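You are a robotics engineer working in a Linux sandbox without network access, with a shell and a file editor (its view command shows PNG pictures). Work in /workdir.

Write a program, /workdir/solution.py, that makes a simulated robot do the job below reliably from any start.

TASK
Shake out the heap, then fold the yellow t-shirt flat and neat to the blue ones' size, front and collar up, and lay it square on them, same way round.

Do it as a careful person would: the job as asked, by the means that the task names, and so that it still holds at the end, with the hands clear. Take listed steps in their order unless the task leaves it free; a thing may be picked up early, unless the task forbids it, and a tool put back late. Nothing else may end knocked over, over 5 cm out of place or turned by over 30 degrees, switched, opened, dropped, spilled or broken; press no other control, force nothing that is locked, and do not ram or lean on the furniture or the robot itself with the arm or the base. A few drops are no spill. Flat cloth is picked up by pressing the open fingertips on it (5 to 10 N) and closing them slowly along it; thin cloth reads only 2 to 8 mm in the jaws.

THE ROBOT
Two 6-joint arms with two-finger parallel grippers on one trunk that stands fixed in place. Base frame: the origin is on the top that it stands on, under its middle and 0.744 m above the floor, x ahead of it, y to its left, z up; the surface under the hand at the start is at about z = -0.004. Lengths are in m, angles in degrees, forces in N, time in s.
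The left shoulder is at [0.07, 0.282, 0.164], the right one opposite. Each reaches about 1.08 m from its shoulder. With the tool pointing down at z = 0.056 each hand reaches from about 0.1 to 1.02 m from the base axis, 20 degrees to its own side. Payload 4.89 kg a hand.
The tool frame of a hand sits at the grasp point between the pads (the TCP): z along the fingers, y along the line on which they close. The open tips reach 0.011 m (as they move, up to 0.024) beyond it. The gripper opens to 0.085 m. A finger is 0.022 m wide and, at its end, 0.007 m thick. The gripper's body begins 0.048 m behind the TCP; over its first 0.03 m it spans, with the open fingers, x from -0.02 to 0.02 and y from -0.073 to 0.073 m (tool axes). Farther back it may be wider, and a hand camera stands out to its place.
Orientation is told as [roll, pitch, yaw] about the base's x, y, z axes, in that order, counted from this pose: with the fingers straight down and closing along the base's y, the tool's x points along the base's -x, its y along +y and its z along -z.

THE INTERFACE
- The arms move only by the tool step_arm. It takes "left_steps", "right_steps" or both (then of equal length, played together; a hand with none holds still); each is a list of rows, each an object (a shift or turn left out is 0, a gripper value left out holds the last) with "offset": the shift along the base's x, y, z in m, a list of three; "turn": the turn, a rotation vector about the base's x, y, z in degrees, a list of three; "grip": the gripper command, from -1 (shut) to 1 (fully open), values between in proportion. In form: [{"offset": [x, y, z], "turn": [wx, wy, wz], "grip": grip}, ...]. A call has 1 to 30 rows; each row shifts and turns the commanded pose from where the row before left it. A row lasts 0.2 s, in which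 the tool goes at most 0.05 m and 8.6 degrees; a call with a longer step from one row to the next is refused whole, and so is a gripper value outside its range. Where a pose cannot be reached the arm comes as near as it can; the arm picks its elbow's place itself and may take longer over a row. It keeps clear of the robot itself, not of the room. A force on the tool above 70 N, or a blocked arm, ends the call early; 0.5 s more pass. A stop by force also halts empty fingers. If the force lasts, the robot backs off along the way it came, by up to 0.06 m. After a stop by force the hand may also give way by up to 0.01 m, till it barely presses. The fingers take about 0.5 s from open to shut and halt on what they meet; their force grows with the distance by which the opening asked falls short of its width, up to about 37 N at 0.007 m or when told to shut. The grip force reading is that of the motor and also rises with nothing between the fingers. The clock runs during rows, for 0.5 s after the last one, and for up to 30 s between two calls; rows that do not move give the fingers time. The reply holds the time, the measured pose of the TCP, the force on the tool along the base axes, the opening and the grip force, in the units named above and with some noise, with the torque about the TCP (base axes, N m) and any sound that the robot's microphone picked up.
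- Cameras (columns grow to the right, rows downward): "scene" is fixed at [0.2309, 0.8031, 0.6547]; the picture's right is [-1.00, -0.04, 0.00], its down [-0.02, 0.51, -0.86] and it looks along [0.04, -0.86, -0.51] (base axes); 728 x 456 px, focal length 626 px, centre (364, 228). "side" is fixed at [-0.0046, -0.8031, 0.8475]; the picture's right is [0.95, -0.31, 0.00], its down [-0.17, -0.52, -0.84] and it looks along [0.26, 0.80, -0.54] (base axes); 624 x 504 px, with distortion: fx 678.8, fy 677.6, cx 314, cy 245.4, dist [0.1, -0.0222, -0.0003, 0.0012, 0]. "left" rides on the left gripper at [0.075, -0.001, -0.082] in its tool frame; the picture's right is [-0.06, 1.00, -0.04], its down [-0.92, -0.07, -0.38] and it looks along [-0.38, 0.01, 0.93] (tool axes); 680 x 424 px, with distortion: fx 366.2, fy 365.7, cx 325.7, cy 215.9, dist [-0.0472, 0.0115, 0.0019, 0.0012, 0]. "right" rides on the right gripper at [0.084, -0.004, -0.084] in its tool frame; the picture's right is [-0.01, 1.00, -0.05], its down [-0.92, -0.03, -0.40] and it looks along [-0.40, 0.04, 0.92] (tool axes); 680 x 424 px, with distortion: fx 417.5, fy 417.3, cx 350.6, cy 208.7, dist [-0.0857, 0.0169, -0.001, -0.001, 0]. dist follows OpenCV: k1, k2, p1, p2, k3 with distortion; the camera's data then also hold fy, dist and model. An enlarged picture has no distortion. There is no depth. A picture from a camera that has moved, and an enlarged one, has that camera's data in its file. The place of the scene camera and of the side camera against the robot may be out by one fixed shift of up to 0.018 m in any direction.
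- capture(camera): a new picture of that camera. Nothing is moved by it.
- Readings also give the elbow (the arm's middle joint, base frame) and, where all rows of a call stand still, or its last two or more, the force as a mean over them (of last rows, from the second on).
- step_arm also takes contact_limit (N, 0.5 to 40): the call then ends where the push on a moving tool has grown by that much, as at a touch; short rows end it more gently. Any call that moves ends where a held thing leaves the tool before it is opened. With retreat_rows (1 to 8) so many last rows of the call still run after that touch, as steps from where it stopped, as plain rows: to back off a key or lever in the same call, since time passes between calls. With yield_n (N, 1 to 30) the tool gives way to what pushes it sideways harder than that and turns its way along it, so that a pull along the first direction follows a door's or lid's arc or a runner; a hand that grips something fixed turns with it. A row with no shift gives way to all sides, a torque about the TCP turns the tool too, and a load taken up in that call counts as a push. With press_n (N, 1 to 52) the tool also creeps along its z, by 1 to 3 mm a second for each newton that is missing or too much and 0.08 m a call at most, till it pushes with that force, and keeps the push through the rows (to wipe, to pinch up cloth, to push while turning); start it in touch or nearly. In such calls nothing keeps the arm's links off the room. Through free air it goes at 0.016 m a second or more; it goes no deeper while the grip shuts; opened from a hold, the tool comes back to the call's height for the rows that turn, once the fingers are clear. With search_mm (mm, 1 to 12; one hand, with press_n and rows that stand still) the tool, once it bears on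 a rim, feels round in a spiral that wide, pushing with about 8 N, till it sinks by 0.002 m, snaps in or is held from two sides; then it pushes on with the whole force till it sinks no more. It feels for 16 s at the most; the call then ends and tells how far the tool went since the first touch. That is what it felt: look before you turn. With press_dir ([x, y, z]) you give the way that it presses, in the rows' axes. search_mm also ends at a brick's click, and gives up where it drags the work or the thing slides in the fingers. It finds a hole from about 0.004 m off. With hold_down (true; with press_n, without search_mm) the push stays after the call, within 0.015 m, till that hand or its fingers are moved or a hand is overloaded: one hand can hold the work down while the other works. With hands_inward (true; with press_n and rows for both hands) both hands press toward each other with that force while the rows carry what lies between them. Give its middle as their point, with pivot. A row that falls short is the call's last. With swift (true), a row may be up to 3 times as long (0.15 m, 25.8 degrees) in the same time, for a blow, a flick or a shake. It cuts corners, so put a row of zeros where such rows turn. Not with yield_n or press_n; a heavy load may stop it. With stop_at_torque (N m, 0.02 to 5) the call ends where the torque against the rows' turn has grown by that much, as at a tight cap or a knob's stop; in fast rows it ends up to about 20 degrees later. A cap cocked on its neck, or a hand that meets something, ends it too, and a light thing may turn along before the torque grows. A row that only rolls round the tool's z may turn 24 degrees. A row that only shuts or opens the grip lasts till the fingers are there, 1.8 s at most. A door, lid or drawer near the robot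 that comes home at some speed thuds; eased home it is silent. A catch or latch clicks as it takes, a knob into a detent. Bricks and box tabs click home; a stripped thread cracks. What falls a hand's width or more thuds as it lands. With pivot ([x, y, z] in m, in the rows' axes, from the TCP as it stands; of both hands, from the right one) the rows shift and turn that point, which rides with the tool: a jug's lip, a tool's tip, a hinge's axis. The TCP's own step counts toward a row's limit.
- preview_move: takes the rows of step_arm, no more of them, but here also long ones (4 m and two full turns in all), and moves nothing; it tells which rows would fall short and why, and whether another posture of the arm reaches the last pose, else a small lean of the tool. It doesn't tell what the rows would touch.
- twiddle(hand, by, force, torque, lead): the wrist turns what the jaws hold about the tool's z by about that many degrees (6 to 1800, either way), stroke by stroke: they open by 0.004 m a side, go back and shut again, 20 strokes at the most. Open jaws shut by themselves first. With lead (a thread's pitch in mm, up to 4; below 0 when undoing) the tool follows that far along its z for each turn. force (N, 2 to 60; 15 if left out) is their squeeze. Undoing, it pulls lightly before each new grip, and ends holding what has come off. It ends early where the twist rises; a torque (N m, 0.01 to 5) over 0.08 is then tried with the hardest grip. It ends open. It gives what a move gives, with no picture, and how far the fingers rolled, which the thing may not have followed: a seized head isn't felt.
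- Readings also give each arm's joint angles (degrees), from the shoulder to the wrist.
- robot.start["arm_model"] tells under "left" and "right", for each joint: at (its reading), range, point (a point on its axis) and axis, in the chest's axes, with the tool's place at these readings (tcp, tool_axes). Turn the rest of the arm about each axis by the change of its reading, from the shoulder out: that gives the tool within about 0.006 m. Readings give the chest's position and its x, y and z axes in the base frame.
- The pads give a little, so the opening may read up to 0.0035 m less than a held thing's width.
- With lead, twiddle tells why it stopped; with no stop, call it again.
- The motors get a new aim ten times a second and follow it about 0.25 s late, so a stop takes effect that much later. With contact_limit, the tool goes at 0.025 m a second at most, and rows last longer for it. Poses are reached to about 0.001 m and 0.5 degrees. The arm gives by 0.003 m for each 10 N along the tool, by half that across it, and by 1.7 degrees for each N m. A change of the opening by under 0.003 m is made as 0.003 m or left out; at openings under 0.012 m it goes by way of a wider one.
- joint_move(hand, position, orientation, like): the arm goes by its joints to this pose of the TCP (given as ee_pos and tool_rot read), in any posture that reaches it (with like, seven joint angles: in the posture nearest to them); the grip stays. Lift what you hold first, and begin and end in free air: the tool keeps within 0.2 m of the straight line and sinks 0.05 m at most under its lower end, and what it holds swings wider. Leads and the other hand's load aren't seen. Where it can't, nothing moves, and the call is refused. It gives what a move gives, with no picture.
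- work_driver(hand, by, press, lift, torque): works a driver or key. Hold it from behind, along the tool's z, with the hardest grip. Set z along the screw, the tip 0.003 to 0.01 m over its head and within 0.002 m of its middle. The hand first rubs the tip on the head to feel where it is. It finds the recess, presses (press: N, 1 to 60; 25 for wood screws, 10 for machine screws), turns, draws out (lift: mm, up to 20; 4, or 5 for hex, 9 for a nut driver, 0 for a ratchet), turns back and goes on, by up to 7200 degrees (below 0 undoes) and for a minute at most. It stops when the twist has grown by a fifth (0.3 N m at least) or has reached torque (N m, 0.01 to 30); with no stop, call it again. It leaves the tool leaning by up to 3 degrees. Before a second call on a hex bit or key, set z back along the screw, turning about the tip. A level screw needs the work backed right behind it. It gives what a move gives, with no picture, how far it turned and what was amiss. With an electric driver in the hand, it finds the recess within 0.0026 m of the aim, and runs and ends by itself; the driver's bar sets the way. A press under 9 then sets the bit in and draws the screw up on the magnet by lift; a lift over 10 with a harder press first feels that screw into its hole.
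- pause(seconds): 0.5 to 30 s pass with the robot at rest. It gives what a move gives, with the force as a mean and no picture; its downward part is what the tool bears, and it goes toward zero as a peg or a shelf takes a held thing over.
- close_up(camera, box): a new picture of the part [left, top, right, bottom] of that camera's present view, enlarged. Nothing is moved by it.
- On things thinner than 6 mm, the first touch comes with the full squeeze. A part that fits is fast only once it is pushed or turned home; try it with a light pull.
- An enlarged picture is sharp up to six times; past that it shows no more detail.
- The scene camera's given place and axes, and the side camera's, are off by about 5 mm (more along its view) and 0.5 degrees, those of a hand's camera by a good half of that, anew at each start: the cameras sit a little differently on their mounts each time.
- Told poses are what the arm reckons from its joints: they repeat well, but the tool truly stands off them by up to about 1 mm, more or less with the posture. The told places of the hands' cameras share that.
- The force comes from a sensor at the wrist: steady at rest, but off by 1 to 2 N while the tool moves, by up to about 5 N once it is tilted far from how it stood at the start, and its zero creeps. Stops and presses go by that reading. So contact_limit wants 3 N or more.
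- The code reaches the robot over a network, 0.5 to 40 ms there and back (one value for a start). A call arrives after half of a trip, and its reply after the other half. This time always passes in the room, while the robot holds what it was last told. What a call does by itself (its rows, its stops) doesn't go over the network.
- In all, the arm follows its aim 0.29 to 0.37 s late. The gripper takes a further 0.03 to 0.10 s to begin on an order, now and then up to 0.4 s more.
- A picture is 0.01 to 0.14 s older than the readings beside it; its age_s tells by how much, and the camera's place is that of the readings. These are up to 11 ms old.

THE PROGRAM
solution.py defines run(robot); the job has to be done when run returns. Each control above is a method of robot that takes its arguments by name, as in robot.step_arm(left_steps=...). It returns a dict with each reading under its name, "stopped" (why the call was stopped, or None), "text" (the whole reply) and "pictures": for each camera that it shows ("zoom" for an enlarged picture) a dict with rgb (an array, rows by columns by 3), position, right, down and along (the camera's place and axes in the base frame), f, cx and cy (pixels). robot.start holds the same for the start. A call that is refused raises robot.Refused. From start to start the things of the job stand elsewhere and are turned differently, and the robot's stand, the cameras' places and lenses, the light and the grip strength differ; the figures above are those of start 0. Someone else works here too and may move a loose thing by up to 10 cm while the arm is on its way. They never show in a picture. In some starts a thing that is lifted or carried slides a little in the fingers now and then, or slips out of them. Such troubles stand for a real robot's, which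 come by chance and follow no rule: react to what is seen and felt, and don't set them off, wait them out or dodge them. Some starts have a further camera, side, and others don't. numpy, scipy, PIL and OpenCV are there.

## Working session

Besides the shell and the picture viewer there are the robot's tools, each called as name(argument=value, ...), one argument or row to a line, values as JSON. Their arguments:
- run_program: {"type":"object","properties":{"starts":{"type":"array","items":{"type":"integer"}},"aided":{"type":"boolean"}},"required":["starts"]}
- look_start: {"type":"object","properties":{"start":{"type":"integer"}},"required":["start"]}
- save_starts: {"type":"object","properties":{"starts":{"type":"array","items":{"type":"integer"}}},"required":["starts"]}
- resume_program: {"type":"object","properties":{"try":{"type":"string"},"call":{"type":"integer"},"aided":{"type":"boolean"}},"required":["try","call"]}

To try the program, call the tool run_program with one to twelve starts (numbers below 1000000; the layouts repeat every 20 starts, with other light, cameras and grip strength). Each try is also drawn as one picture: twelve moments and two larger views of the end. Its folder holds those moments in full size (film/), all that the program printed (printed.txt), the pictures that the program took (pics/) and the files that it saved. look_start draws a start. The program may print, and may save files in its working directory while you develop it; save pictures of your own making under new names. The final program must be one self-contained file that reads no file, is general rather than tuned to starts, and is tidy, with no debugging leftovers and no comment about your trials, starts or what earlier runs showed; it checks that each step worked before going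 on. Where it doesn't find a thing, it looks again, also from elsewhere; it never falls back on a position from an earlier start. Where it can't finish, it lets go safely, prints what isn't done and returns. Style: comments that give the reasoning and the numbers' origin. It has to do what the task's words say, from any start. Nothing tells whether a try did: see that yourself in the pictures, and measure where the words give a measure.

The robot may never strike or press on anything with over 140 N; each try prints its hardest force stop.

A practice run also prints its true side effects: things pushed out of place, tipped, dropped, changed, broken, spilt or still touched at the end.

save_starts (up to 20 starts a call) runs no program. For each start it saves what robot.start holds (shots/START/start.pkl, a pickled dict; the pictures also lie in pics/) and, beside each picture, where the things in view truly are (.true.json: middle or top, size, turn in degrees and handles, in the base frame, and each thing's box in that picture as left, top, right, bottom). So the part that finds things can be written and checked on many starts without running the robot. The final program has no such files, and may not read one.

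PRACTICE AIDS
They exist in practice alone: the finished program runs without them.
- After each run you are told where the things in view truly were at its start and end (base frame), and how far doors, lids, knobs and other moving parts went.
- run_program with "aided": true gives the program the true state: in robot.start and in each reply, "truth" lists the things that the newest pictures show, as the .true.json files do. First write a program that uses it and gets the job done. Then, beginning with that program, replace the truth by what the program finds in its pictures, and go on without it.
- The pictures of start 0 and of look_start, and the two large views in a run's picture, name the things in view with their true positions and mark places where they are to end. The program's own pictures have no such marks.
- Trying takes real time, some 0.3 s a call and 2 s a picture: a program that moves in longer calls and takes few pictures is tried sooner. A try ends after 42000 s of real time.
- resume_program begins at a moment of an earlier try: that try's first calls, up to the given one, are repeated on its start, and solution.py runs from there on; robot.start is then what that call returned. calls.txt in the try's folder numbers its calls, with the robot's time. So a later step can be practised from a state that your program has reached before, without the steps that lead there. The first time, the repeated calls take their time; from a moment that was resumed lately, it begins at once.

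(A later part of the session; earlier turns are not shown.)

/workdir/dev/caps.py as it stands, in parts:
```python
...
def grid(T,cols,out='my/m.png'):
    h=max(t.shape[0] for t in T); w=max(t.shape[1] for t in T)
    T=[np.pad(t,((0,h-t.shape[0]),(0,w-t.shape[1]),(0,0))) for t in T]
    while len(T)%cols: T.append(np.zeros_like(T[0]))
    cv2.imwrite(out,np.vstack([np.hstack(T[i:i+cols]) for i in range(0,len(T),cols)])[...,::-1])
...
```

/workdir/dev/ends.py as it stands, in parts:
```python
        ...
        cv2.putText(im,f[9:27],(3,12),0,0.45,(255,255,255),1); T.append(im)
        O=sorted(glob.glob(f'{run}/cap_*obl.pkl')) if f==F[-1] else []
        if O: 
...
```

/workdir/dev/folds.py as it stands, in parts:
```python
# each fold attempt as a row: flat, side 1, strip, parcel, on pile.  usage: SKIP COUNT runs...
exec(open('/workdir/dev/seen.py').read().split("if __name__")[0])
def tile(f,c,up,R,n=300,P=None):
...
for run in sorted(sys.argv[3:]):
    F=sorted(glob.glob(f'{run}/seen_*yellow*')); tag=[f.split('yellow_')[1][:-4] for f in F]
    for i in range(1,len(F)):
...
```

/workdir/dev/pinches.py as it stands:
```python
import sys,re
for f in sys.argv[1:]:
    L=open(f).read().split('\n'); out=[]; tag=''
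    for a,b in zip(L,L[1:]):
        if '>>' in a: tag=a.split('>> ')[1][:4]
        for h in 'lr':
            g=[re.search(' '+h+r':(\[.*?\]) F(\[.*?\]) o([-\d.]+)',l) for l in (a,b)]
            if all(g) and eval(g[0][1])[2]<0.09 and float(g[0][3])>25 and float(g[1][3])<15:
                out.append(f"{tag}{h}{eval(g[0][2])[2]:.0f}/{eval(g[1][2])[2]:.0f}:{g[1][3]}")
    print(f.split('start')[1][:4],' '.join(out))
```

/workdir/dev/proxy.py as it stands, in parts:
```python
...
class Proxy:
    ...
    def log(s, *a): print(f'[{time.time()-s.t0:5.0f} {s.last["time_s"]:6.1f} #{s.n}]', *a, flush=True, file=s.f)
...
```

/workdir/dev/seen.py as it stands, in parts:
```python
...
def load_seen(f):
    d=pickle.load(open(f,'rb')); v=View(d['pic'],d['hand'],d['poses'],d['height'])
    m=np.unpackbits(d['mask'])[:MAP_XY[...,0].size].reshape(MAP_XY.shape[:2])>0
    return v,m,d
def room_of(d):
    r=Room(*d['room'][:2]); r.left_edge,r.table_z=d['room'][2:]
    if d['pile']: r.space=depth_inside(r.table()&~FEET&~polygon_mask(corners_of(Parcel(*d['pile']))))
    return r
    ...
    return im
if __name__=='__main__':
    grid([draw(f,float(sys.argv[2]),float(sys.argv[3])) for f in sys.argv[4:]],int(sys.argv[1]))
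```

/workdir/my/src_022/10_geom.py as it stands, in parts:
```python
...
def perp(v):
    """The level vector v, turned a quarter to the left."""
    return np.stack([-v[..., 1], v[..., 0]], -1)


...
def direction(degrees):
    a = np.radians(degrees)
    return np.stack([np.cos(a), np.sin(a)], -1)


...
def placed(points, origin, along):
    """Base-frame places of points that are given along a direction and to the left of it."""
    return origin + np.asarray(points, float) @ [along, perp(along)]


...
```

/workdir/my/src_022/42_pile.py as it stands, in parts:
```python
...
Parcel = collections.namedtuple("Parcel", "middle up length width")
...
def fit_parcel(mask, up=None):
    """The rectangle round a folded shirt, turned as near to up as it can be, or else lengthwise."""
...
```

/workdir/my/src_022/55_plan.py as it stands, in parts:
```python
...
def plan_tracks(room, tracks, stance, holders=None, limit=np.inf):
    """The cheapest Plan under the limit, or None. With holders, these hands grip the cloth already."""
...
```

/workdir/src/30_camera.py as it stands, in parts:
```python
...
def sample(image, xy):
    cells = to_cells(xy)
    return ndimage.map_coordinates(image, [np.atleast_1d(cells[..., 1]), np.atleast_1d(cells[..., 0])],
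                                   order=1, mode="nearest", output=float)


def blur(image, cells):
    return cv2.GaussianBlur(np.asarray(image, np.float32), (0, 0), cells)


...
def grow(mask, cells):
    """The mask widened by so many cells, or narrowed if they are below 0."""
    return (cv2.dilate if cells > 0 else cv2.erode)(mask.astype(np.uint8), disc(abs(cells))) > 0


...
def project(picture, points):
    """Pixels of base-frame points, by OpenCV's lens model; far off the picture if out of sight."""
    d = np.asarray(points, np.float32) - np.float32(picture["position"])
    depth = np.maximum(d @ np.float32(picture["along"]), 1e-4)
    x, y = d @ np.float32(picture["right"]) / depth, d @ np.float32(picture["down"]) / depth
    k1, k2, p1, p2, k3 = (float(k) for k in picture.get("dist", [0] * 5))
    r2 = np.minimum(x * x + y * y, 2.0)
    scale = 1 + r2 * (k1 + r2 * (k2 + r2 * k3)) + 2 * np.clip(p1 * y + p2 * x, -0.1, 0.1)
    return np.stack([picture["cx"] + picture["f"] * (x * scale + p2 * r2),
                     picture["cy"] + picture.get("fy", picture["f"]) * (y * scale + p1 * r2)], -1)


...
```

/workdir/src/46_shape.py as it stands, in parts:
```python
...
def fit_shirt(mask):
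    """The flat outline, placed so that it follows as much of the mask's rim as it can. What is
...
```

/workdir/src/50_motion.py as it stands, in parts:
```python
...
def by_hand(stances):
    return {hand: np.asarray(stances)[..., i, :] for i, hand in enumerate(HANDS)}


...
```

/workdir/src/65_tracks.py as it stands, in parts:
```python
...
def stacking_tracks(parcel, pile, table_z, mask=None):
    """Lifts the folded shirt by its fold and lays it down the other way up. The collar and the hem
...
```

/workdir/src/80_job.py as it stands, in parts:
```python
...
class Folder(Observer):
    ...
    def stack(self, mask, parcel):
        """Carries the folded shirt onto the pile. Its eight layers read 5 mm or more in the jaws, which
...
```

```bash
cd /workdir && for r in 81 82 83 84 92; do echo == $r; grep -B6 'pinch False' runs/023_start$r/log.txt | grep '3r l\|5r l' | cut -c1-170; done; python3 dev/pinches.py runs/023_*/log.txt; grep -B8 -A8 'held thing' runs/023_start88/log.txt | cut -c1-220
```

```text
== 81
[ 3248  271.9 #131]   3r l:[0.2572,0.246,0.0216] F[0.4,0.9,7.6] o57.2 r:[0.337,0.1171,0.0199] F[-0.3,-0.9,1.0] o56.4
[ 3313  273.8 #132]   5r l:[0.279,0.2585,0.0272] F[-2.4,-2.0,8.8] o7.2 r:[0.3594,0.1309,0.0235] F[-1.1,-0.6,-0.1] o3.6
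[ 3390  281.4 #138]   3r l:[0.257,0.2461,0.022] F[0.6,0.9,9.0] o56.8 r:[0.3393,0.1183,0.0195] F[-0.5,-0.7,0.4] o51.2
[ 3439  283.1 #139]   5r l:[0.2789,0.2585,0.0273] F[-2.4,-1.6,10.4] o6.8 r:[0.3596,0.1307,0.0229] F[-0.4,-0.9,-0.2] o4.4
[ 3697  309.3 #155]   3r l:[0.2465,-0.1082,0.0624] F[-0.1,-0.4,0.4] o60.1 r:[0.4543,-0.35,0.4005] F[0.1,0.3,0.2] o85.2
[ 3738  311.6 #156]   5r l:[0.2709,-0.0945,0.0656] F[-0.4,0.1,-0.3] o0.0 r:[0.4544,-0.3499,0.4004] F[0.1,0.3,0.1] o85.2
== 82
[ 1566  169.5 #75]   3r l:[0.3961,0.2467,0.0222] F[-0.6,-0.3,2.6] o49.9 r:[0.5352,0.2326,0.0239] F[-0.3,0.3,3.2] o48.4
[ 1607  171.1 #76]   5r l:[0.3938,0.2236,0.0259] F[0.8,-0.1,1.3] o2.1 r:[0.5331,0.2107,0.028] F[0.0,1.6,0.6] o1.6
== 83
[ 4202  376.7 #176]   3r l:[0.2878,-0.2711,0.0634] F[0.2,0.4,0.2] o59.7 r:[0.0614,-0.8184,0.5495] F[0.9,1.1,0.5] o85.3
[ 4224  378.4 #177]   5r l:[0.3075,-0.2911,0.0668] F[0.0,0.9,-0.4] o0.0 r:[0.0614,-0.8184,0.5495] F[1.0,1.0,0.4] o85.3
[ 4264  390.6 #183]   3r l:[0.2959,-0.2786,0.063] F[-0.1,0.1,-0.1] o72.9 r:[0.0609,-0.8186,0.4002] F[-0.3,0.8,0.8] o85.3
[ 4285  392.4 #184]   5r l:[0.3229,-0.2987,0.0664] F[-0.1,0.2,-0.3] o0.3 r:[0.0609,-0.8186,0.4002] F[-0.4,0.8,0.9] o85.3
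== 84
[ 1883  189.1 #84]   3r l:[0.0755,0.2248,0.0152] F[-0.2,-1.2,-3.4] o50.4 r:[0.2163,0.2855,0.0173] F[-1.0,-0.3,6.5] o50.4
[ 1922  190.7 #85]   5r l:[0.0843,0.203,0.0186] F[-0.7,-1.7,-2.8] o0.0 r:[0.2257,0.2648,0.0209] F[-0.8,1.8,5.6] o4.4
[ 1996  208.8 #91]   3r l:[0.076,0.2209,0.0153] F[0.3,-0.5,0.2] o42.0 r:[0.2177,0.2827,0.0182] F[-1.3,-1.2,8.2] o44.4
[ 2033  210.4 #92]   5r l:[0.0841,0.2038,0.0183] F[-0.5,-0.8,-3.2] o0.0 r:[0.2261,0.2645,0.021] F[-0.8,1.1,4.2] o4.0
[ 2108  226.7 #98]   3r l:[0.0771,0.221,0.0152] F[0.6,0.4,0.6] o41.6 r:[0.2167,0.2835,0.018] F[-1.3,-0.2,6.6] o46.0
[ 2147  228.3 #99]   5r l:[0.0842,0.2033,0.0185] F[-0.2,-1.3,-3.5] o0.0 r:[0.2257,0.2644,0.0211] F[-0.7,0.8,3.9] o4.4
== 92
[ 1574  149.7 #64]   3r l:[0.6207,0.226,0.0208] F[0.0,-0.2,2.5] o48.4 r:[0.5596,-0.0519,0.0197] F[0.2,-0.8,6.1] o48.0
[ 1626  152.1 #65]   5r l:[0.601,0.2354,0.0245] F[0.1,-0.6,0.9] o3.2 r:[0.54,-0.0424,0.0229] F[0.8,-0.6,2.5] o1.5
80/l drawl6/7:3.7 drawl6/2:2.2 sprel8/4:2.2 sprer6/0:1.9 lay_l6/3:3.7 lay_r6/2:3.3 lay_l5/2:4.4 lay_r5/2:3.0 lay_l6/1:3.3 lay_r7/4:4.4 foldl6/3:2.2 foldr9/6:3.3 foldl6/1:3.3 foldr13/8:5.6 foldl6/4:4.4 foldr9/6:5.9 drawl10/14:5.9 drawl8/2:3.3 sprel7/2:2.2 sprer7/4:3.0 lay_l6/3:3.7 lay_r8/3:2.2 foldl6/2:3.3 foldr9/7:2.2 foldl5/3:4.8 foldr8/4:7.8 foldl12/7:3.0 foldr8/4:3.7 stacl15/15:7.8 stacr10/9:8.1
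81/l drawl2/2:3.6 drawl4/1:2.0 sprel4/1:2.9 sprer3/0:2.3 lay_l1/0:2.3 lay_r2/1:2.3 foldl6/2:2.3 foldr4/0:2.3 drawl2/4:2.9 drawl5/1:2.0 sprel5/3:4.4 sprer4/2:2.0 lay_l4/2:3.2 lay_r3/0:3.2 foldl3/1:4.0 foldr6/2:3.6 foldl2/-0:3.6 foldr2/0:2.9 foldl3/2:3.6 foldr4/1:4.0 stacl8/9:7.2 stacr1/-0:3.6 stacl9/10:6.8 stacr0/-0:4.4 stacl11/9:7.5 stacr0/-0:4.0 drawl0/-0:0.0 drawl0/0:2.3 drawl4/0:2.3 sprel11/7:5.6 sprer1/-0:2.0 lay_l8/-0:1.6 lay_r0/0:2.3 lay_l0/0:1.6 lay_r3/1:4.0
82/l drawl6/5:3.1 drawl4/2:2.9 sprel4/2:3.6 sprer4/-0:2.3 lay_l4/0:2.3 lay_r2/1:2.3 foldl5/2:3.6 foldr6/2:2.9 foldl6/3:3.9 foldr2/-1:2.9 foldl3/1:2.1 foldr3/1:1.6 foldl6/0:2.9 foldr4/0:3.6 stacl6/6:7.5 stacr8/6:8.1 drawl2/-0:1.6 drawl8/3:2.9 sprel4/1:2.3 sprer4/-0:1.6 lay_l4/0:2.3 lay_r3/1:2.3 lay_l3/1:2.3 lay_r5/2:2.9 foldl4/1:3.6 foldr6/3:2.9 foldl4/2:3.6 foldr8/5:5.7 foldl5/4:2.9 foldr5/1:4.7 stacl12/11:7.5 stacr8/7:7.3
83/l drawl4/6:4.3 drawl4/0:3.2 sprel6/2:3.5 sprer3/2:2.4 lay_l4/1:2.7 lay_r5/2:1.9 lay_l3/0:3.5 lay_r5/3:1.6 foldl-0/0:2.4 foldr0/-1:2.4 foldl4/1:2.4 foldr3/1:1.9 foldl4/4:3.2 foldr3/1:2.4 stacl4/3:6.7 stacr12/12:7.3 drawl0/0:1.1 drawl2/1:2.4 sprel6/2:3.5 sprer12/9:3.2 lay_l5/1:2.7 lay_r7/2:2.4 foldl2/0:2.4 foldr1/1:4.3 foldl2/1:2.4 foldr8/4:4.1 foldl4/1:5.1 foldr4/2:3.5 stacl4/3:6.5 stacr7/6:7.6 drawl0/-0:0.0 drawl-0/-0:0.3 drawl0/-1:1.6
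84/l drawl7/6:4.4 drawl3/2:2.7 sprel4/1:4.0 sprer7/4:2.7 lay_l1/1:2.4 lay_r5/2:2.4 lay_l4/-2:3.2 lay_r5/1:2.4 foldl3/0:3.2 foldr9/8:3.2 foldl3/1:2.7 foldr10/6:4.0 foldl-3/-3:0.0 foldr6/6:4.4 foldl0/-3:0.0 foldr8/4:4.0 foldl1/-4:0.0 foldr7/4:4.4 drawl2/3:3.2 drawl6/4:2.0 sprel5/1:2.4 sprer6/1:1.6 lay_l7/2:3.2 lay_r4/1:3.6 lay_l3/0:3.6 lay_r6/0:3.2 lay_l2/1:3.6 lay_r5/2:2.7 lay_l2/0:2.4 lay_r5/1:3.2 lay_l3/2:3.2 lay_r7/3:5.6 lay_l2/0:3.2 lay_r6/0:3.2
87/l drawl5/6:3.8 drawl4/1:1.9 sprel5/1:2.9 sprer3/1:2.9 lay_l4/0:2.6 lay_r2/1:2.6 foldl2/0:3.8 foldr5/2:3.8 foldl1/-0:3.5 foldr4/1:3.2 foldl2/1:2.6 foldr5/3:4.8 stacl8/9:7.0 stacr7/8:7.7
88/l drawl1/3:4.1 drawl8/4:1.9 lay_l5/1:2.2 lay_r4/1:1.9 lay_l5/2:1.9 lay_r5/2:2.2 lay_l4/1:3.3 lay_r2/2:4.1 lay_l5/2:4.4 lay_r2/-0:4.1 foldl4/0:3.0 foldr2/2:2.2 foldl2/-1:2.2 foldr5/2:3.0 drawl2/3:4.4 drawl2/0:2.2 drawl2/-0:1.5 sprel4/0:1.1 sprer5/0:3.0 drawl8/4:3.3 sprel5/1:2.2 sprer7/5:3.3 drawl6/2:2.2 drawl6/2:3.0 sprel6/3:2.2 sprer1/0:3.3 lay_l3/1:3.0 lay_r1/0:3.3
89/l drawl4/5:4.4 drawl2/2:3.2 sprel4/1:2.7 sprer5/2:3.2 lay_l4/0:2.4 lay_r3/1:2.7 foldl4/-0:2.4 foldr3/0:2.4 foldl4/3:2.7 foldr3/1:2.0 foldl4/4:4.0 foldr6/2:4.0 drawl7/10:4.8 drawl9/2:3.6 sprel1/-0:1.6 sprer7/3:3.6 lay_l3/1:2.4 lay_r7/1:3.2 lay_l4/0:2.4 lay_r1/1:2.7 foldl4/0:3.6 foldr6/2:2.4 foldl1/1:3.6 foldr6/2:2.4 foldl2/1:2.7 foldr7/5:5.2 stacl13/12:6.8 stacr11/8:8.0
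92/l drawl2/2:3.6 drawl7/2:2.8 sprel11/7:2.8 sprer4/1:3.2 lay_l6/1:3.6 lay_r4/0:3.2 foldl4/1:2.8 foldr8/4:3.2 foldl2/1:3.2 foldr6/2:1.5 foldl3/2:3.2 foldr6/1:2.8 foldl1/-0:2.8 foldr7/2:3.6 stacl10/10:8.4 stacr7/6:7.6
94/l drawl5/6:3.1 drawl9/0:3.6 sprel6/2:2.4 sprer4/1:2.4 lay_l9/1:5.5 lay_r7/3:2.4 lay_l4/-0:2.9 lay_r5/1:2.4 foldl2/-2:1.9 foldr6/1:4.1 foldl4/1:3.1 foldr6/2:4.8 foldl-0/-0:3.1 foldr5/2:5.5 stacl1/9:6.7 stacr9/7:7.7
96/l drawl5/4:3.6 drawl4/1:3.6 sprel5/2:2.9 sprer5/1:4.1 lay_l4/2:2.4 lay_r5/2:2.4 foldl3/1:3.6 foldr6/4:4.3 foldl3/2:3.1 foldr8/4:2.4 foldl1/2:4.1 foldr7/4:2.9 stacl7/8:7.2 stacr9/8:7.7
99/l drawl6/8:3.6 drawl5/0:2.8 sprel6/0:2.4 sprer4/2:2.8 lay_l5/1:2.4 lay_r5/1:2.4 lay_l5/1:2.4 lay_r5/2:2.8 lay_l3/-0:4.0 lay_r5/1:2.4 foldl12/3:2.4 foldr5/3:2.4 foldl7/3:2.8 foldr7/4:2.4 foldl1/3:4.0 foldr9/3:3.2 stacl11/12:6.4 stacr6/6:6.8
[ 3157  275.6 #125]   14r swift=True l:[0.2998,0.3479,0.0689] F[0.5,0.7,0.3] o48.5 r:[0.3048,-0.1496,0.0658] F[0.3,0.2,0.1] o48.8
[ 3170  276.8 #126]   3r l:[0.2913,0.354,0.0219] F[0.1,1.1,3.5] o48.5 r:[0.3052,-0.1493,0.0165] F[-0.5,-0.9,4.7] o48.8
[ 3204  278.5 #127]   5r l:[0.2888,0.3314,0.0217] F[0.7,1.2,0.4] o1.1 r:[0.3043,-0.1276,0.0208] F[0.0,-0.5,0.4] o3.0
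[ 3204  278.5 #127] == pinch True cpu 0.1
[ 3251  281.1 #128]   10r swift=True l:[0.3905,0.2903,0.3891] F[1.1,0.5,-0.7] o0.0 r:[-0.0036,0.0734,0.3892] F[0.1,-0.2,0.0] o3.0
[ 3264  281.9 #129]   1r contact_limit=3.0 l:[0.3949,0.2931,0.3901] F[1.2,0.2,-0.6] o0.0 r:[-0.0076,0.0716,0.389] F[0.5,0.3,0.3] o3.0
[ 3264  281.9 #129] == pull_taut 0.473 cpu 0.0
[ 3278  282.8 #130]   1r l:[0.39,0.2903,0.39] F[1.6,0.6,-0.6] o0.0 r:[-0.0036,0.0736,0.389] F[0.7,-0.1,-0.5] o3.0
[ 3302  284.2 #131]   6r swift=True l:[0.3901,0.2903,0.3901] F[1.9,0.9,-0.1] o0.0 r:[-0.0036,0.0733,0.3744] F[0.2,0.0,-0.2] o3.0 stopped in row 4 (left hand): the held thing left the tool; the commanded pose is now the m
[ 3302  284.2 #131] !! spread_by_ends Failed('stopped in row 4 (left hand): the held thing left the tool; the commanded pose is now the measured one')
[ 3302  284.2 #131] >> free_the_hands
[ 3302  284.2 #131] == best_laying [[1.361, ['right'], '<(5, 2, 6)>'], [[[[-0.004, 0.073], [0.869, 0.495], 0.028, 0.0]], [0.497, -0.047], [0.966, 0.259]]] cpu 0.1
[ 3341  286.6 #132]   8r swift=True l:[0.3905,0.2905,0.3902] F[1.5,0.7,0.1] o0.0 r:[-0.0052,-0.1811,0.556] F[0.3,-0.2,-0.3] o3.0
[ 3398  290.2 #133]   14r swift=True l:[0.3905,0.2905,0.3903] F[1.3,0.7,0.0] o0.0 r:[0.5008,-0.0454,0.0294] F[0.5,-0.5,0.4] o3.0
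[ 3416  291.9 #134]   4r l:[0.3905,0.2905,0.3903] F[1.7,0.7,0.2] o0.0 r:[0.5247,-0.0388,0.0786] F[0.1,-0.3,0.2] o21.8
[ 3416  291.9 #134] == free_the_hands [0.966, 0.259] cpu 0.2
[ 3419  294.6 #135]   6r swift=True l:[0.3902,0.2902,0.39] F[1.7,0.8,-0.4] o0.0 r:[0.2836,-0.1471,0.3771] F[-0.3,-0.4,0.1] o85.1
[ 3420  294.6 #136]   cap right free_the_hands [[0.105, -0.111, -0.007], [0.207, -0.247, 0.006], [0.497, -0.04, 0.003], [0.038, -0.101, 0.0]] [0.274, -0.165, 0.026] 0.33 0.041
```

```bash
cd /workdir && cat > dev/hmap.py <<'EOF'
exec(open('/workdir/dev/seen.py').read().split("if __name__")[0])
def sweep(ref,others,P,z0,zs,R=0.14,n=200):
    g=(np.arange(n)+0.5)/n*2*R-R; xy=placed(np.stack(np.meshgrid(-g,-g,indexing='ij'),-1),P.middle,P.up)
    def tex(p,z):
        px=project(p,np.dstack([xy,np.full((n,n),z0+z)])).astype(np.float32)
        s=max(0.5,0.0006*p['f']/np.linalg.norm(np.array(p['position'])-[*P.middle,z0]))
        L=cv2.remap(blur(np.log(p['rgb'][...,:2].mean(-1)+10),s),px,None,cv2.INTER_LINEAR); L=blur(L,0.7)-blur(L,3.0); return L/np.sqrt(blur(L*L,4)+1e-5)
    S=[]
    for z in zs:
        a=tex(ref,z); S.append(np.mean([blur(a*tex(o,z),4.0) for o in others],0))
    S=ndimage.gaussian_filter1d(np.array(S),1.0,axis=0); H=ndimage.median_filter(zs[S.argmax(0)],7)
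    im=cv2.remap(ref['rgb'],project(ref,np.dstack([xy,z0+H])).astype(np.float32),None,cv2.INTER_LINEAR)
    return xy,H,im
if __name__=='__main__':
    T=[]
    for run in sorted(sys.argv[1:]):
        O=sorted(glob.glob(f'{run}/cap_*ste.pkl')) or sorted(glob.glob(f'{run}/cap_*obl.pkl'))
        if not O: continue
        f=sorted(glob.glob(f'{run}/seen_*yellow*'))[-1]; v,m,d=load_seen(f); P=Parcel(*d['pile'])
        xy,H,im=sweep(v.picture,[pickle.load(open(o,'rb'))['pic'] for o in O],P,d['room'][3]+0.04,np.arange(-0.005,0.052,0.001))
        inside=sample(np.float32(grow(m,-4)),xy)>0.5
        print(run,np.round(1000*np.percentile(H[inside],[10,50,90,98])),round(1000*H[inside].std(),1))
        c=cv2.applyColorMap((np.clip(H/0.05,0,1)*255).astype(np.uint8),cv2.COLORMAP_TURBO)[...,::-1]*inside[...,None].astype(np.uint8)
        t=cv2.resize(np.hstack([im,c]),None,fx=1.5,fy=1.5); cv2.putText(t,run[5:],(3,12),0,0.45,(255,255,255),1); T.append(t)
    grid(T,3)
EOF
python3 dev/hmap.py runs/023_*
```

```text
runs/023_start80 [ 5. 24. 38. 50.] 12.5
runs/023_start82 [ 0. 22. 46. 51.] 16.7
runs/023_start87 [ 7. 31. 42. 51.] 13.6
runs/023_start89 [12. 24. 34. 42.] 9.5
runs/023_start92 [ 7. 28. 45. 50.] 13.1
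runs/023_start94 [16. 30. 42. 46.] 10.1
runs/023_start96 [18. 32. 40. 43.] 9.7
runs/023_start99 [21. 29. 41. 45.] 9.3
```

View /workdir/my/m.png

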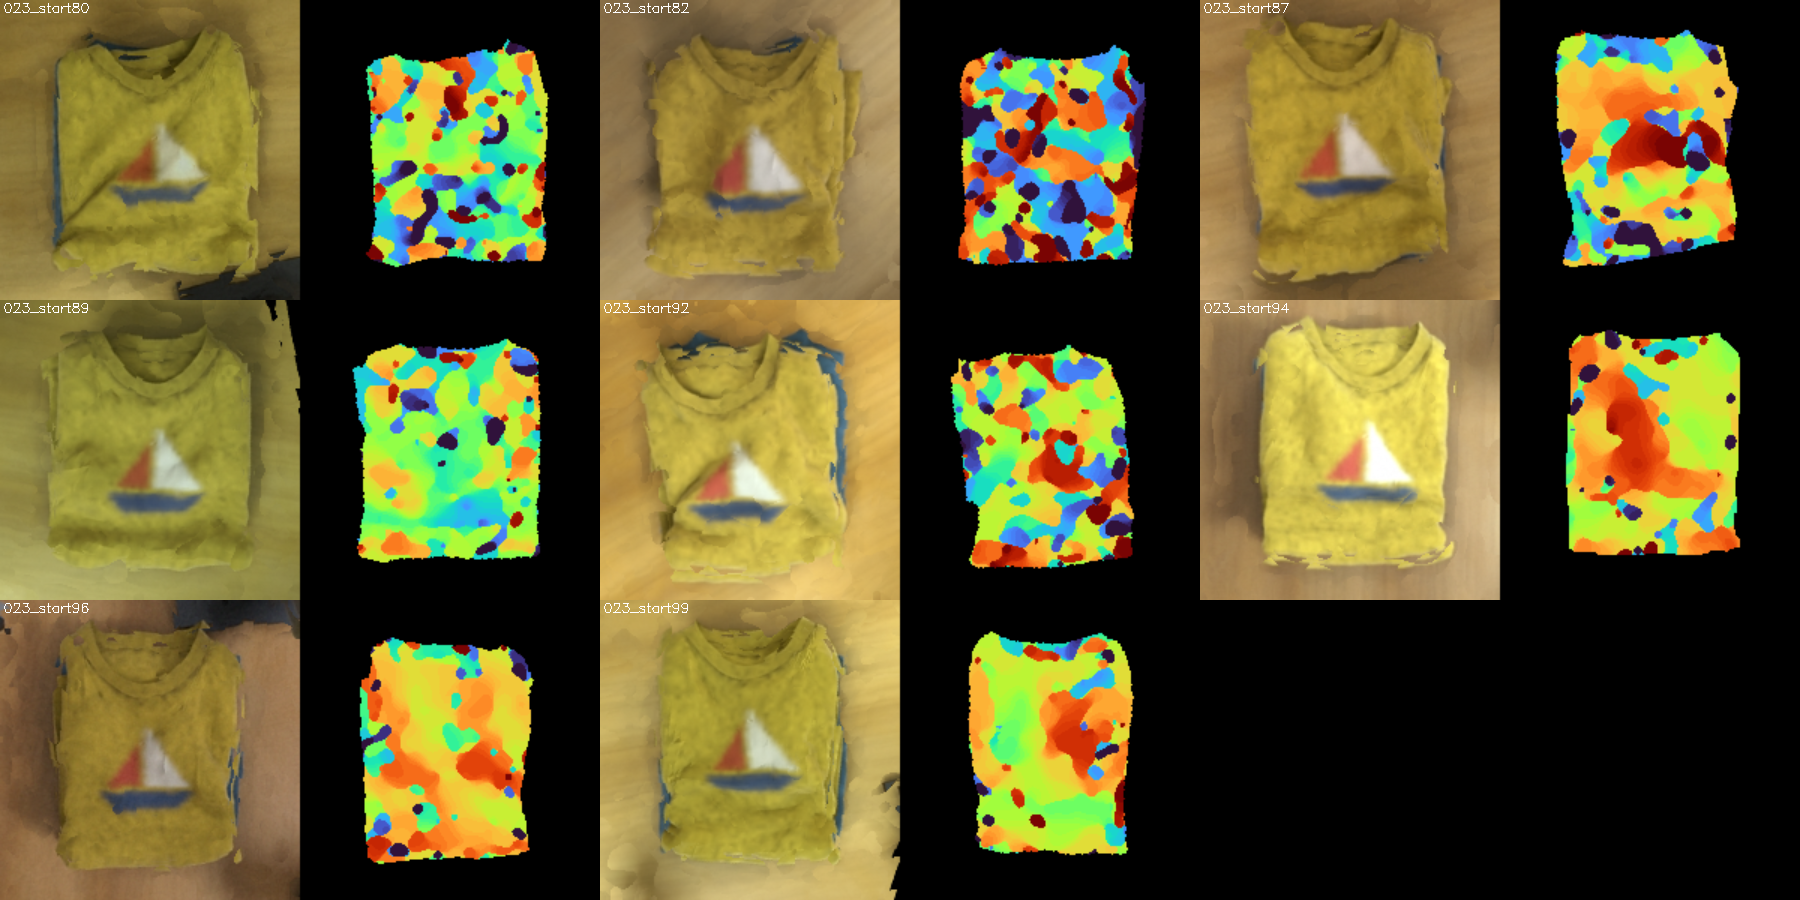

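```bash
cd /workdir && head -c 900 runs/023_start92/calls.txt; echo; cat > dev/t25.py <<'EOF'
exec(open('/workdir/dev/seen.py').read().split("if __name__")[0])
for run in sorted(sys.argv[1:]):
    A=sorted(glob.glob(f'{run}/seen_*'))
    for i,f in enumerate(A):
        d=pickle.load(open(f,'rb'))
        if 'yellow_stack' not in f or d['height']<0.03: continue
        P=Parcel(*d['pile']); Y=[g for g in A[:i] if 'yellow' in g]; fo=[g for g in Y if 'yellow_fold' in g][-1]; fl=[g for g in Y if 'lay_flat' in g][-1]
        s=fit_shirt(load_seen(fl)[1]); parcel=fit_parcel(load_seen(fo)[1],-s.down); m=load_seen(Y[-1])[1]; room=room_of(d)
        tr=stacking_tracks(parcel,P,room.table_z,m); plan=plan_tracks(room,tr,pickle.load(open(A[i-1],'rb'))['stance'])
        print(f[5:27],round(plan.cost,1),'turn',round(tr[0,-1,3]-tr[0,0,3]),'bites',np.round(2*np.linalg.norm(tr[:,1,:2]-tr[:,0,:2],axis=1)-0.016,3),'parcel',round(parcel.length,3),round(parcel.width,3),'dw',round(fit_parcel(load_seen(f)[1],P.up).width-parcel.width,3))
        for h,t in zip(plan.hands,tr):
            st=by_hand(plan.stances)[h][1:-1]; sw=direction(t[:,3]); print('   ',h[0],'side',np.round(np.vecdot(st[:,4:],sw)).astype(int)[1:],'ahead',np.round(np.vecdot(st[:,4:],perp(sw))).astype(int)[1:])
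EOF
python3 dev/t25.py runs/023_*
```

```text
1 1.5 s step_arm
2 1.5 s capture
3 5.7 s step_arm
4 5.7 s capture
5 6.9 s step_arm
6 7.0 s capture
7 10.3 s step_arm
8 10.4 s capture
9 12.8 s step_arm
10 13.7 s step_arm
11 15.8 s step_arm
12 16.7 s step_arm
13 17.8 s step_arm
14 19.1 s step_arm
15 19.1 s capture
16 22.6 s step_arm
17 23.9 s step_arm
18 25.6 s step_arm
19 28.9 s step_arm
20 30.7 s step_arm
21 34.2 s step_arm
22 35.9 s step_arm
23 38.3 s step_arm
24 38.4 s capture
25 40.8 s step_arm
26 42.1 s step_arm
27 43.8 s step_arm
28 46.2 s step_arm
29 48.1 s step_arm
30 51.6 s step_arm
31 53.3 s step_arm
32 55.7 s step_arm
33 55.7 s capture
34 63.4 s step_arm
35 64.7 s step_arm
36 66.4 s step_arm
37 69.0 s step_arm
38 70.1 s step_arm
39 71.6 s step_arm
40 73.5 s step_arm
41 76.2 s step_arm
42 77.9 s step_arm
43 81.6 s step_arm
44 81.6 s capture
45 109.6 s step_arm
46 110.9 s step_arm
47 113.3 s step_arm
48 117.5 s step_arm
49 119.
023_start80/seen_171_y 12.8 turn -79 bites [0.035 0.036] parcel 0.212 0.185 dw -0.004
    r side [ 10  10  10  10  10  10   0 -17 -33 -33] ahead [  0   0   0   0   0   0 -10  10  33  33]
    l side [  0   0   0   0   0   0  -7 -17 -30 -30] ahead [  0   0   0   0   0   0  -7 -10 -13 -13]
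023_start81/seen_151_y 10.4 turn 114 bites [0.033 0.026] parcel 0.217 0.187 dw 0.025
    l side [-10   7   7  17  13  10  10  10  10  10] ahead [  0   7   7  10 -30 -17 -17 -17 -17 -17]
    r side [-33 -20 -20 -10   0   0   0  -7   0   0] ahead [ 0  0  0  0  0 10 10  7 10 10]
023_start82/seen_097_y 3.5 turn -116 bites [0.036 0.037] parcel 0.205 0.181 dw 0.021
    r side [10 10 10 10  0  0  0  0  0  0] ahead [  0   0   0   0   0   0 -10 -10   0   0]
    l side [-10 -10   0  -7 -23 -10 -10 -10 -10 -10] ahead [  0   0   0   7 -23 -17 -17 -17   0   0]
023_start82/seen_181_y 3.7 turn -28 bites [0.034 0.034] parcel 0.211 0.179 dw 0.006
    r side [10 10 10 10  0  0  0  0  0  0] ahead [  0   0   0   0   0   0 -10 -10   0   0]
    l side [  0   0   0   0 -13 -13 -10 -10 -10 -10] ahead [  0   0   0   0 -30 -30 -17 -17   0   0]
023_start83/seen_099_y 4.0 turn -106 bites [0.036 0.035] parcel 0.22 0.186 dw 0.024
    r side [ 0 17  7  0  0  0  0  0  0  0] ahead [  0  10   7   0   0   0 -10 -10   0   0]
    l side [-20  -7  -7  -7 -10 -10  -7  -7   0   0] ahead [ 0  7  7  7  0  0 -7 -7 20 20]
023_start83/seen_172_y 3.3 turn -108 bites [0.034 0.031] parcel 0.222 0.186 dw 0.026
    r side [10  7  7  0  0  0  0  0  0  0] ahead [  0   7   7   0   0   0 -10 -10   0   0]
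    l side [-10 -17  -7  -7 -10 -10  -7  -7   0   0] ahead [ 0 10  7  7  0  0 -7 -7 20 20]
023_start87/seen_088_y 6.9 turn -76 bites [0.035 0.034] parcel 0.211 0.179 dw 0.0
    r side [ 10  10  10  10   0   0   7   0 -17 -17] ahead [ 0  0  0  0  0 10 -7  0 10 10]
    l side [  0   0   0   0 -10  -7  -7 -10 -30 -30] ahead [  0   0   0   0 -17  -7  -7   0  13  13]
023_start89/seen_160_y 1.6 turn -56 bites [0.033 0.031] parcel 0.219 0.182 dw 0.004
    r side [10 10 10 10 10 10  7  7  0  0] ahead [ 0  0  0  0  0  0 -7 -7  0  0]
    l side [  0   0   0   0   0   0  -7  -7 -10 -10] ahead [ 0  0  0  0  0  0 -7 -7  0  0]
023_start92/seen_093_y 1.7 turn -88 bites [0.034 0.037] parcel 0.222 0.179 dw -0.007
    r side [10 10 10 10 10 10  7  7  0  0] ahead [ 0  0  0  0  0  0 -7 -7  0  0]
    l side [  0   0   0   0   0   0  -7  -7 -10 -10] ahead [  0   0   0   0 -10   0  -7  -7   0   0]
023_start94/seen_099_y 3.2 turn -152 bites [0.035 0.037] parcel 0.217 0.172 dw 0.002
    r side [10 10 10 10 10 10  7  7  7  7] ahead [ 0  0  0  0  0  0 -7 -7 -7 -7]
    l side [-7 -7 -7 -7 -7 -7 -7 -7 -7 -7] ahead [ 7  7  7  7 -7 -7 -7 -7 -7 -7]
023_start96/seen_086_y 3.8 turn -162 bites [0.034 0.036] parcel 0.217 0.173 dw -0.0
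    r side [10 10 10 10 10 10 10  7  7  7] ahead [  0   0   0   0 -17 -17 -17  -7  -7  -7]
    l side [-10 -10 -10 -10 -10  -7  -7  -7  -7  -7] ahead [  0   0   0   0 -17  -7  -7  -7  -7  -7]
023_start99/seen_108_y 6.5 turn -83 bites [0.038 0.032] parcel 0.21 0.165 dw 0.001
    r side [ 10  10  10  10  10  10   7  -7 -13 -13] ahead [ 0  0  0  0  0  0 -7  7 30 30]
    l side [-10 -10 -10 -10 -10 -10 -10 -10  -7  -7] ahead [  0   0   0   0   0   0 -17 -17  -7  -7]
```

```bash
cd /workdir && ls && wc -l src/*.py && ls dev && ls runs 2>/dev/null | tail -30
```

```text
dev
my
old
pics
runs
shots
solution.py
src
start0
   25 src/00_head.py
   49 src/10_geom.py
   78 src/20_arm.py
  133 src/30_camera.py
   24 src/40_table.py
   45 src/42_pile.py
   78 src/44_shirt.py
   46 src/45_room.py
   96 src/46_shape.py
   47 src/47_checks.py
  130 src/50_motion.py
  129 src/55_plan.py
   59 src/57_look.py
   90 src/60_hands.py
   98 src/65_tracks.py
   88 src/67_places.py
  114 src/70_eyes.py
  234 src/80_job.py
 1563 total
base0.py
base1.py
build.sh
caps.py
e1.py
e10.py
e11.py
e12.py
e13.py
e2.py
e3.py
e4.py
e5.py
e6.py
e7.py
e8.py
e9.py
ed.py
ends.py
fake.py
fit.py
foldlines.py
folds.py
hmap.py
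layouts.pkl
layouts.py
lg.sh
lib.py
lib_tail.py
maps.py
mont.py
old44.py
pinches.py
proxy.py
r45.py
replay.py
res.py
seen.py
seg.py
show.sh
t1.py
t10.py
t11.py
t12.py
t13.py
t14.py
t15.py
t16.py
t17.py
t18.py
t19.py
t2.py
t20.py
t21.py
t22.py
t23.py
t24.py
t25.py
t3.py
t4.py
t5.py
t6.py
t7.py
t8.py
t9.py
vis0.py
wrap.py
015_start10
015_start11
015_start12
015_start13
015_start15
015_start17
015_start2
015_start5
015_start6
015_start7
015_start9
016_start78
017_start78
018_start78
019_start78
020_start78
021_start78
022_start78
023_start80
023_start81
023_start82
023_start83
023_start84
023_start87
023_start88
023_start89
023_start92
023_start94
023_start96
023_start99
```

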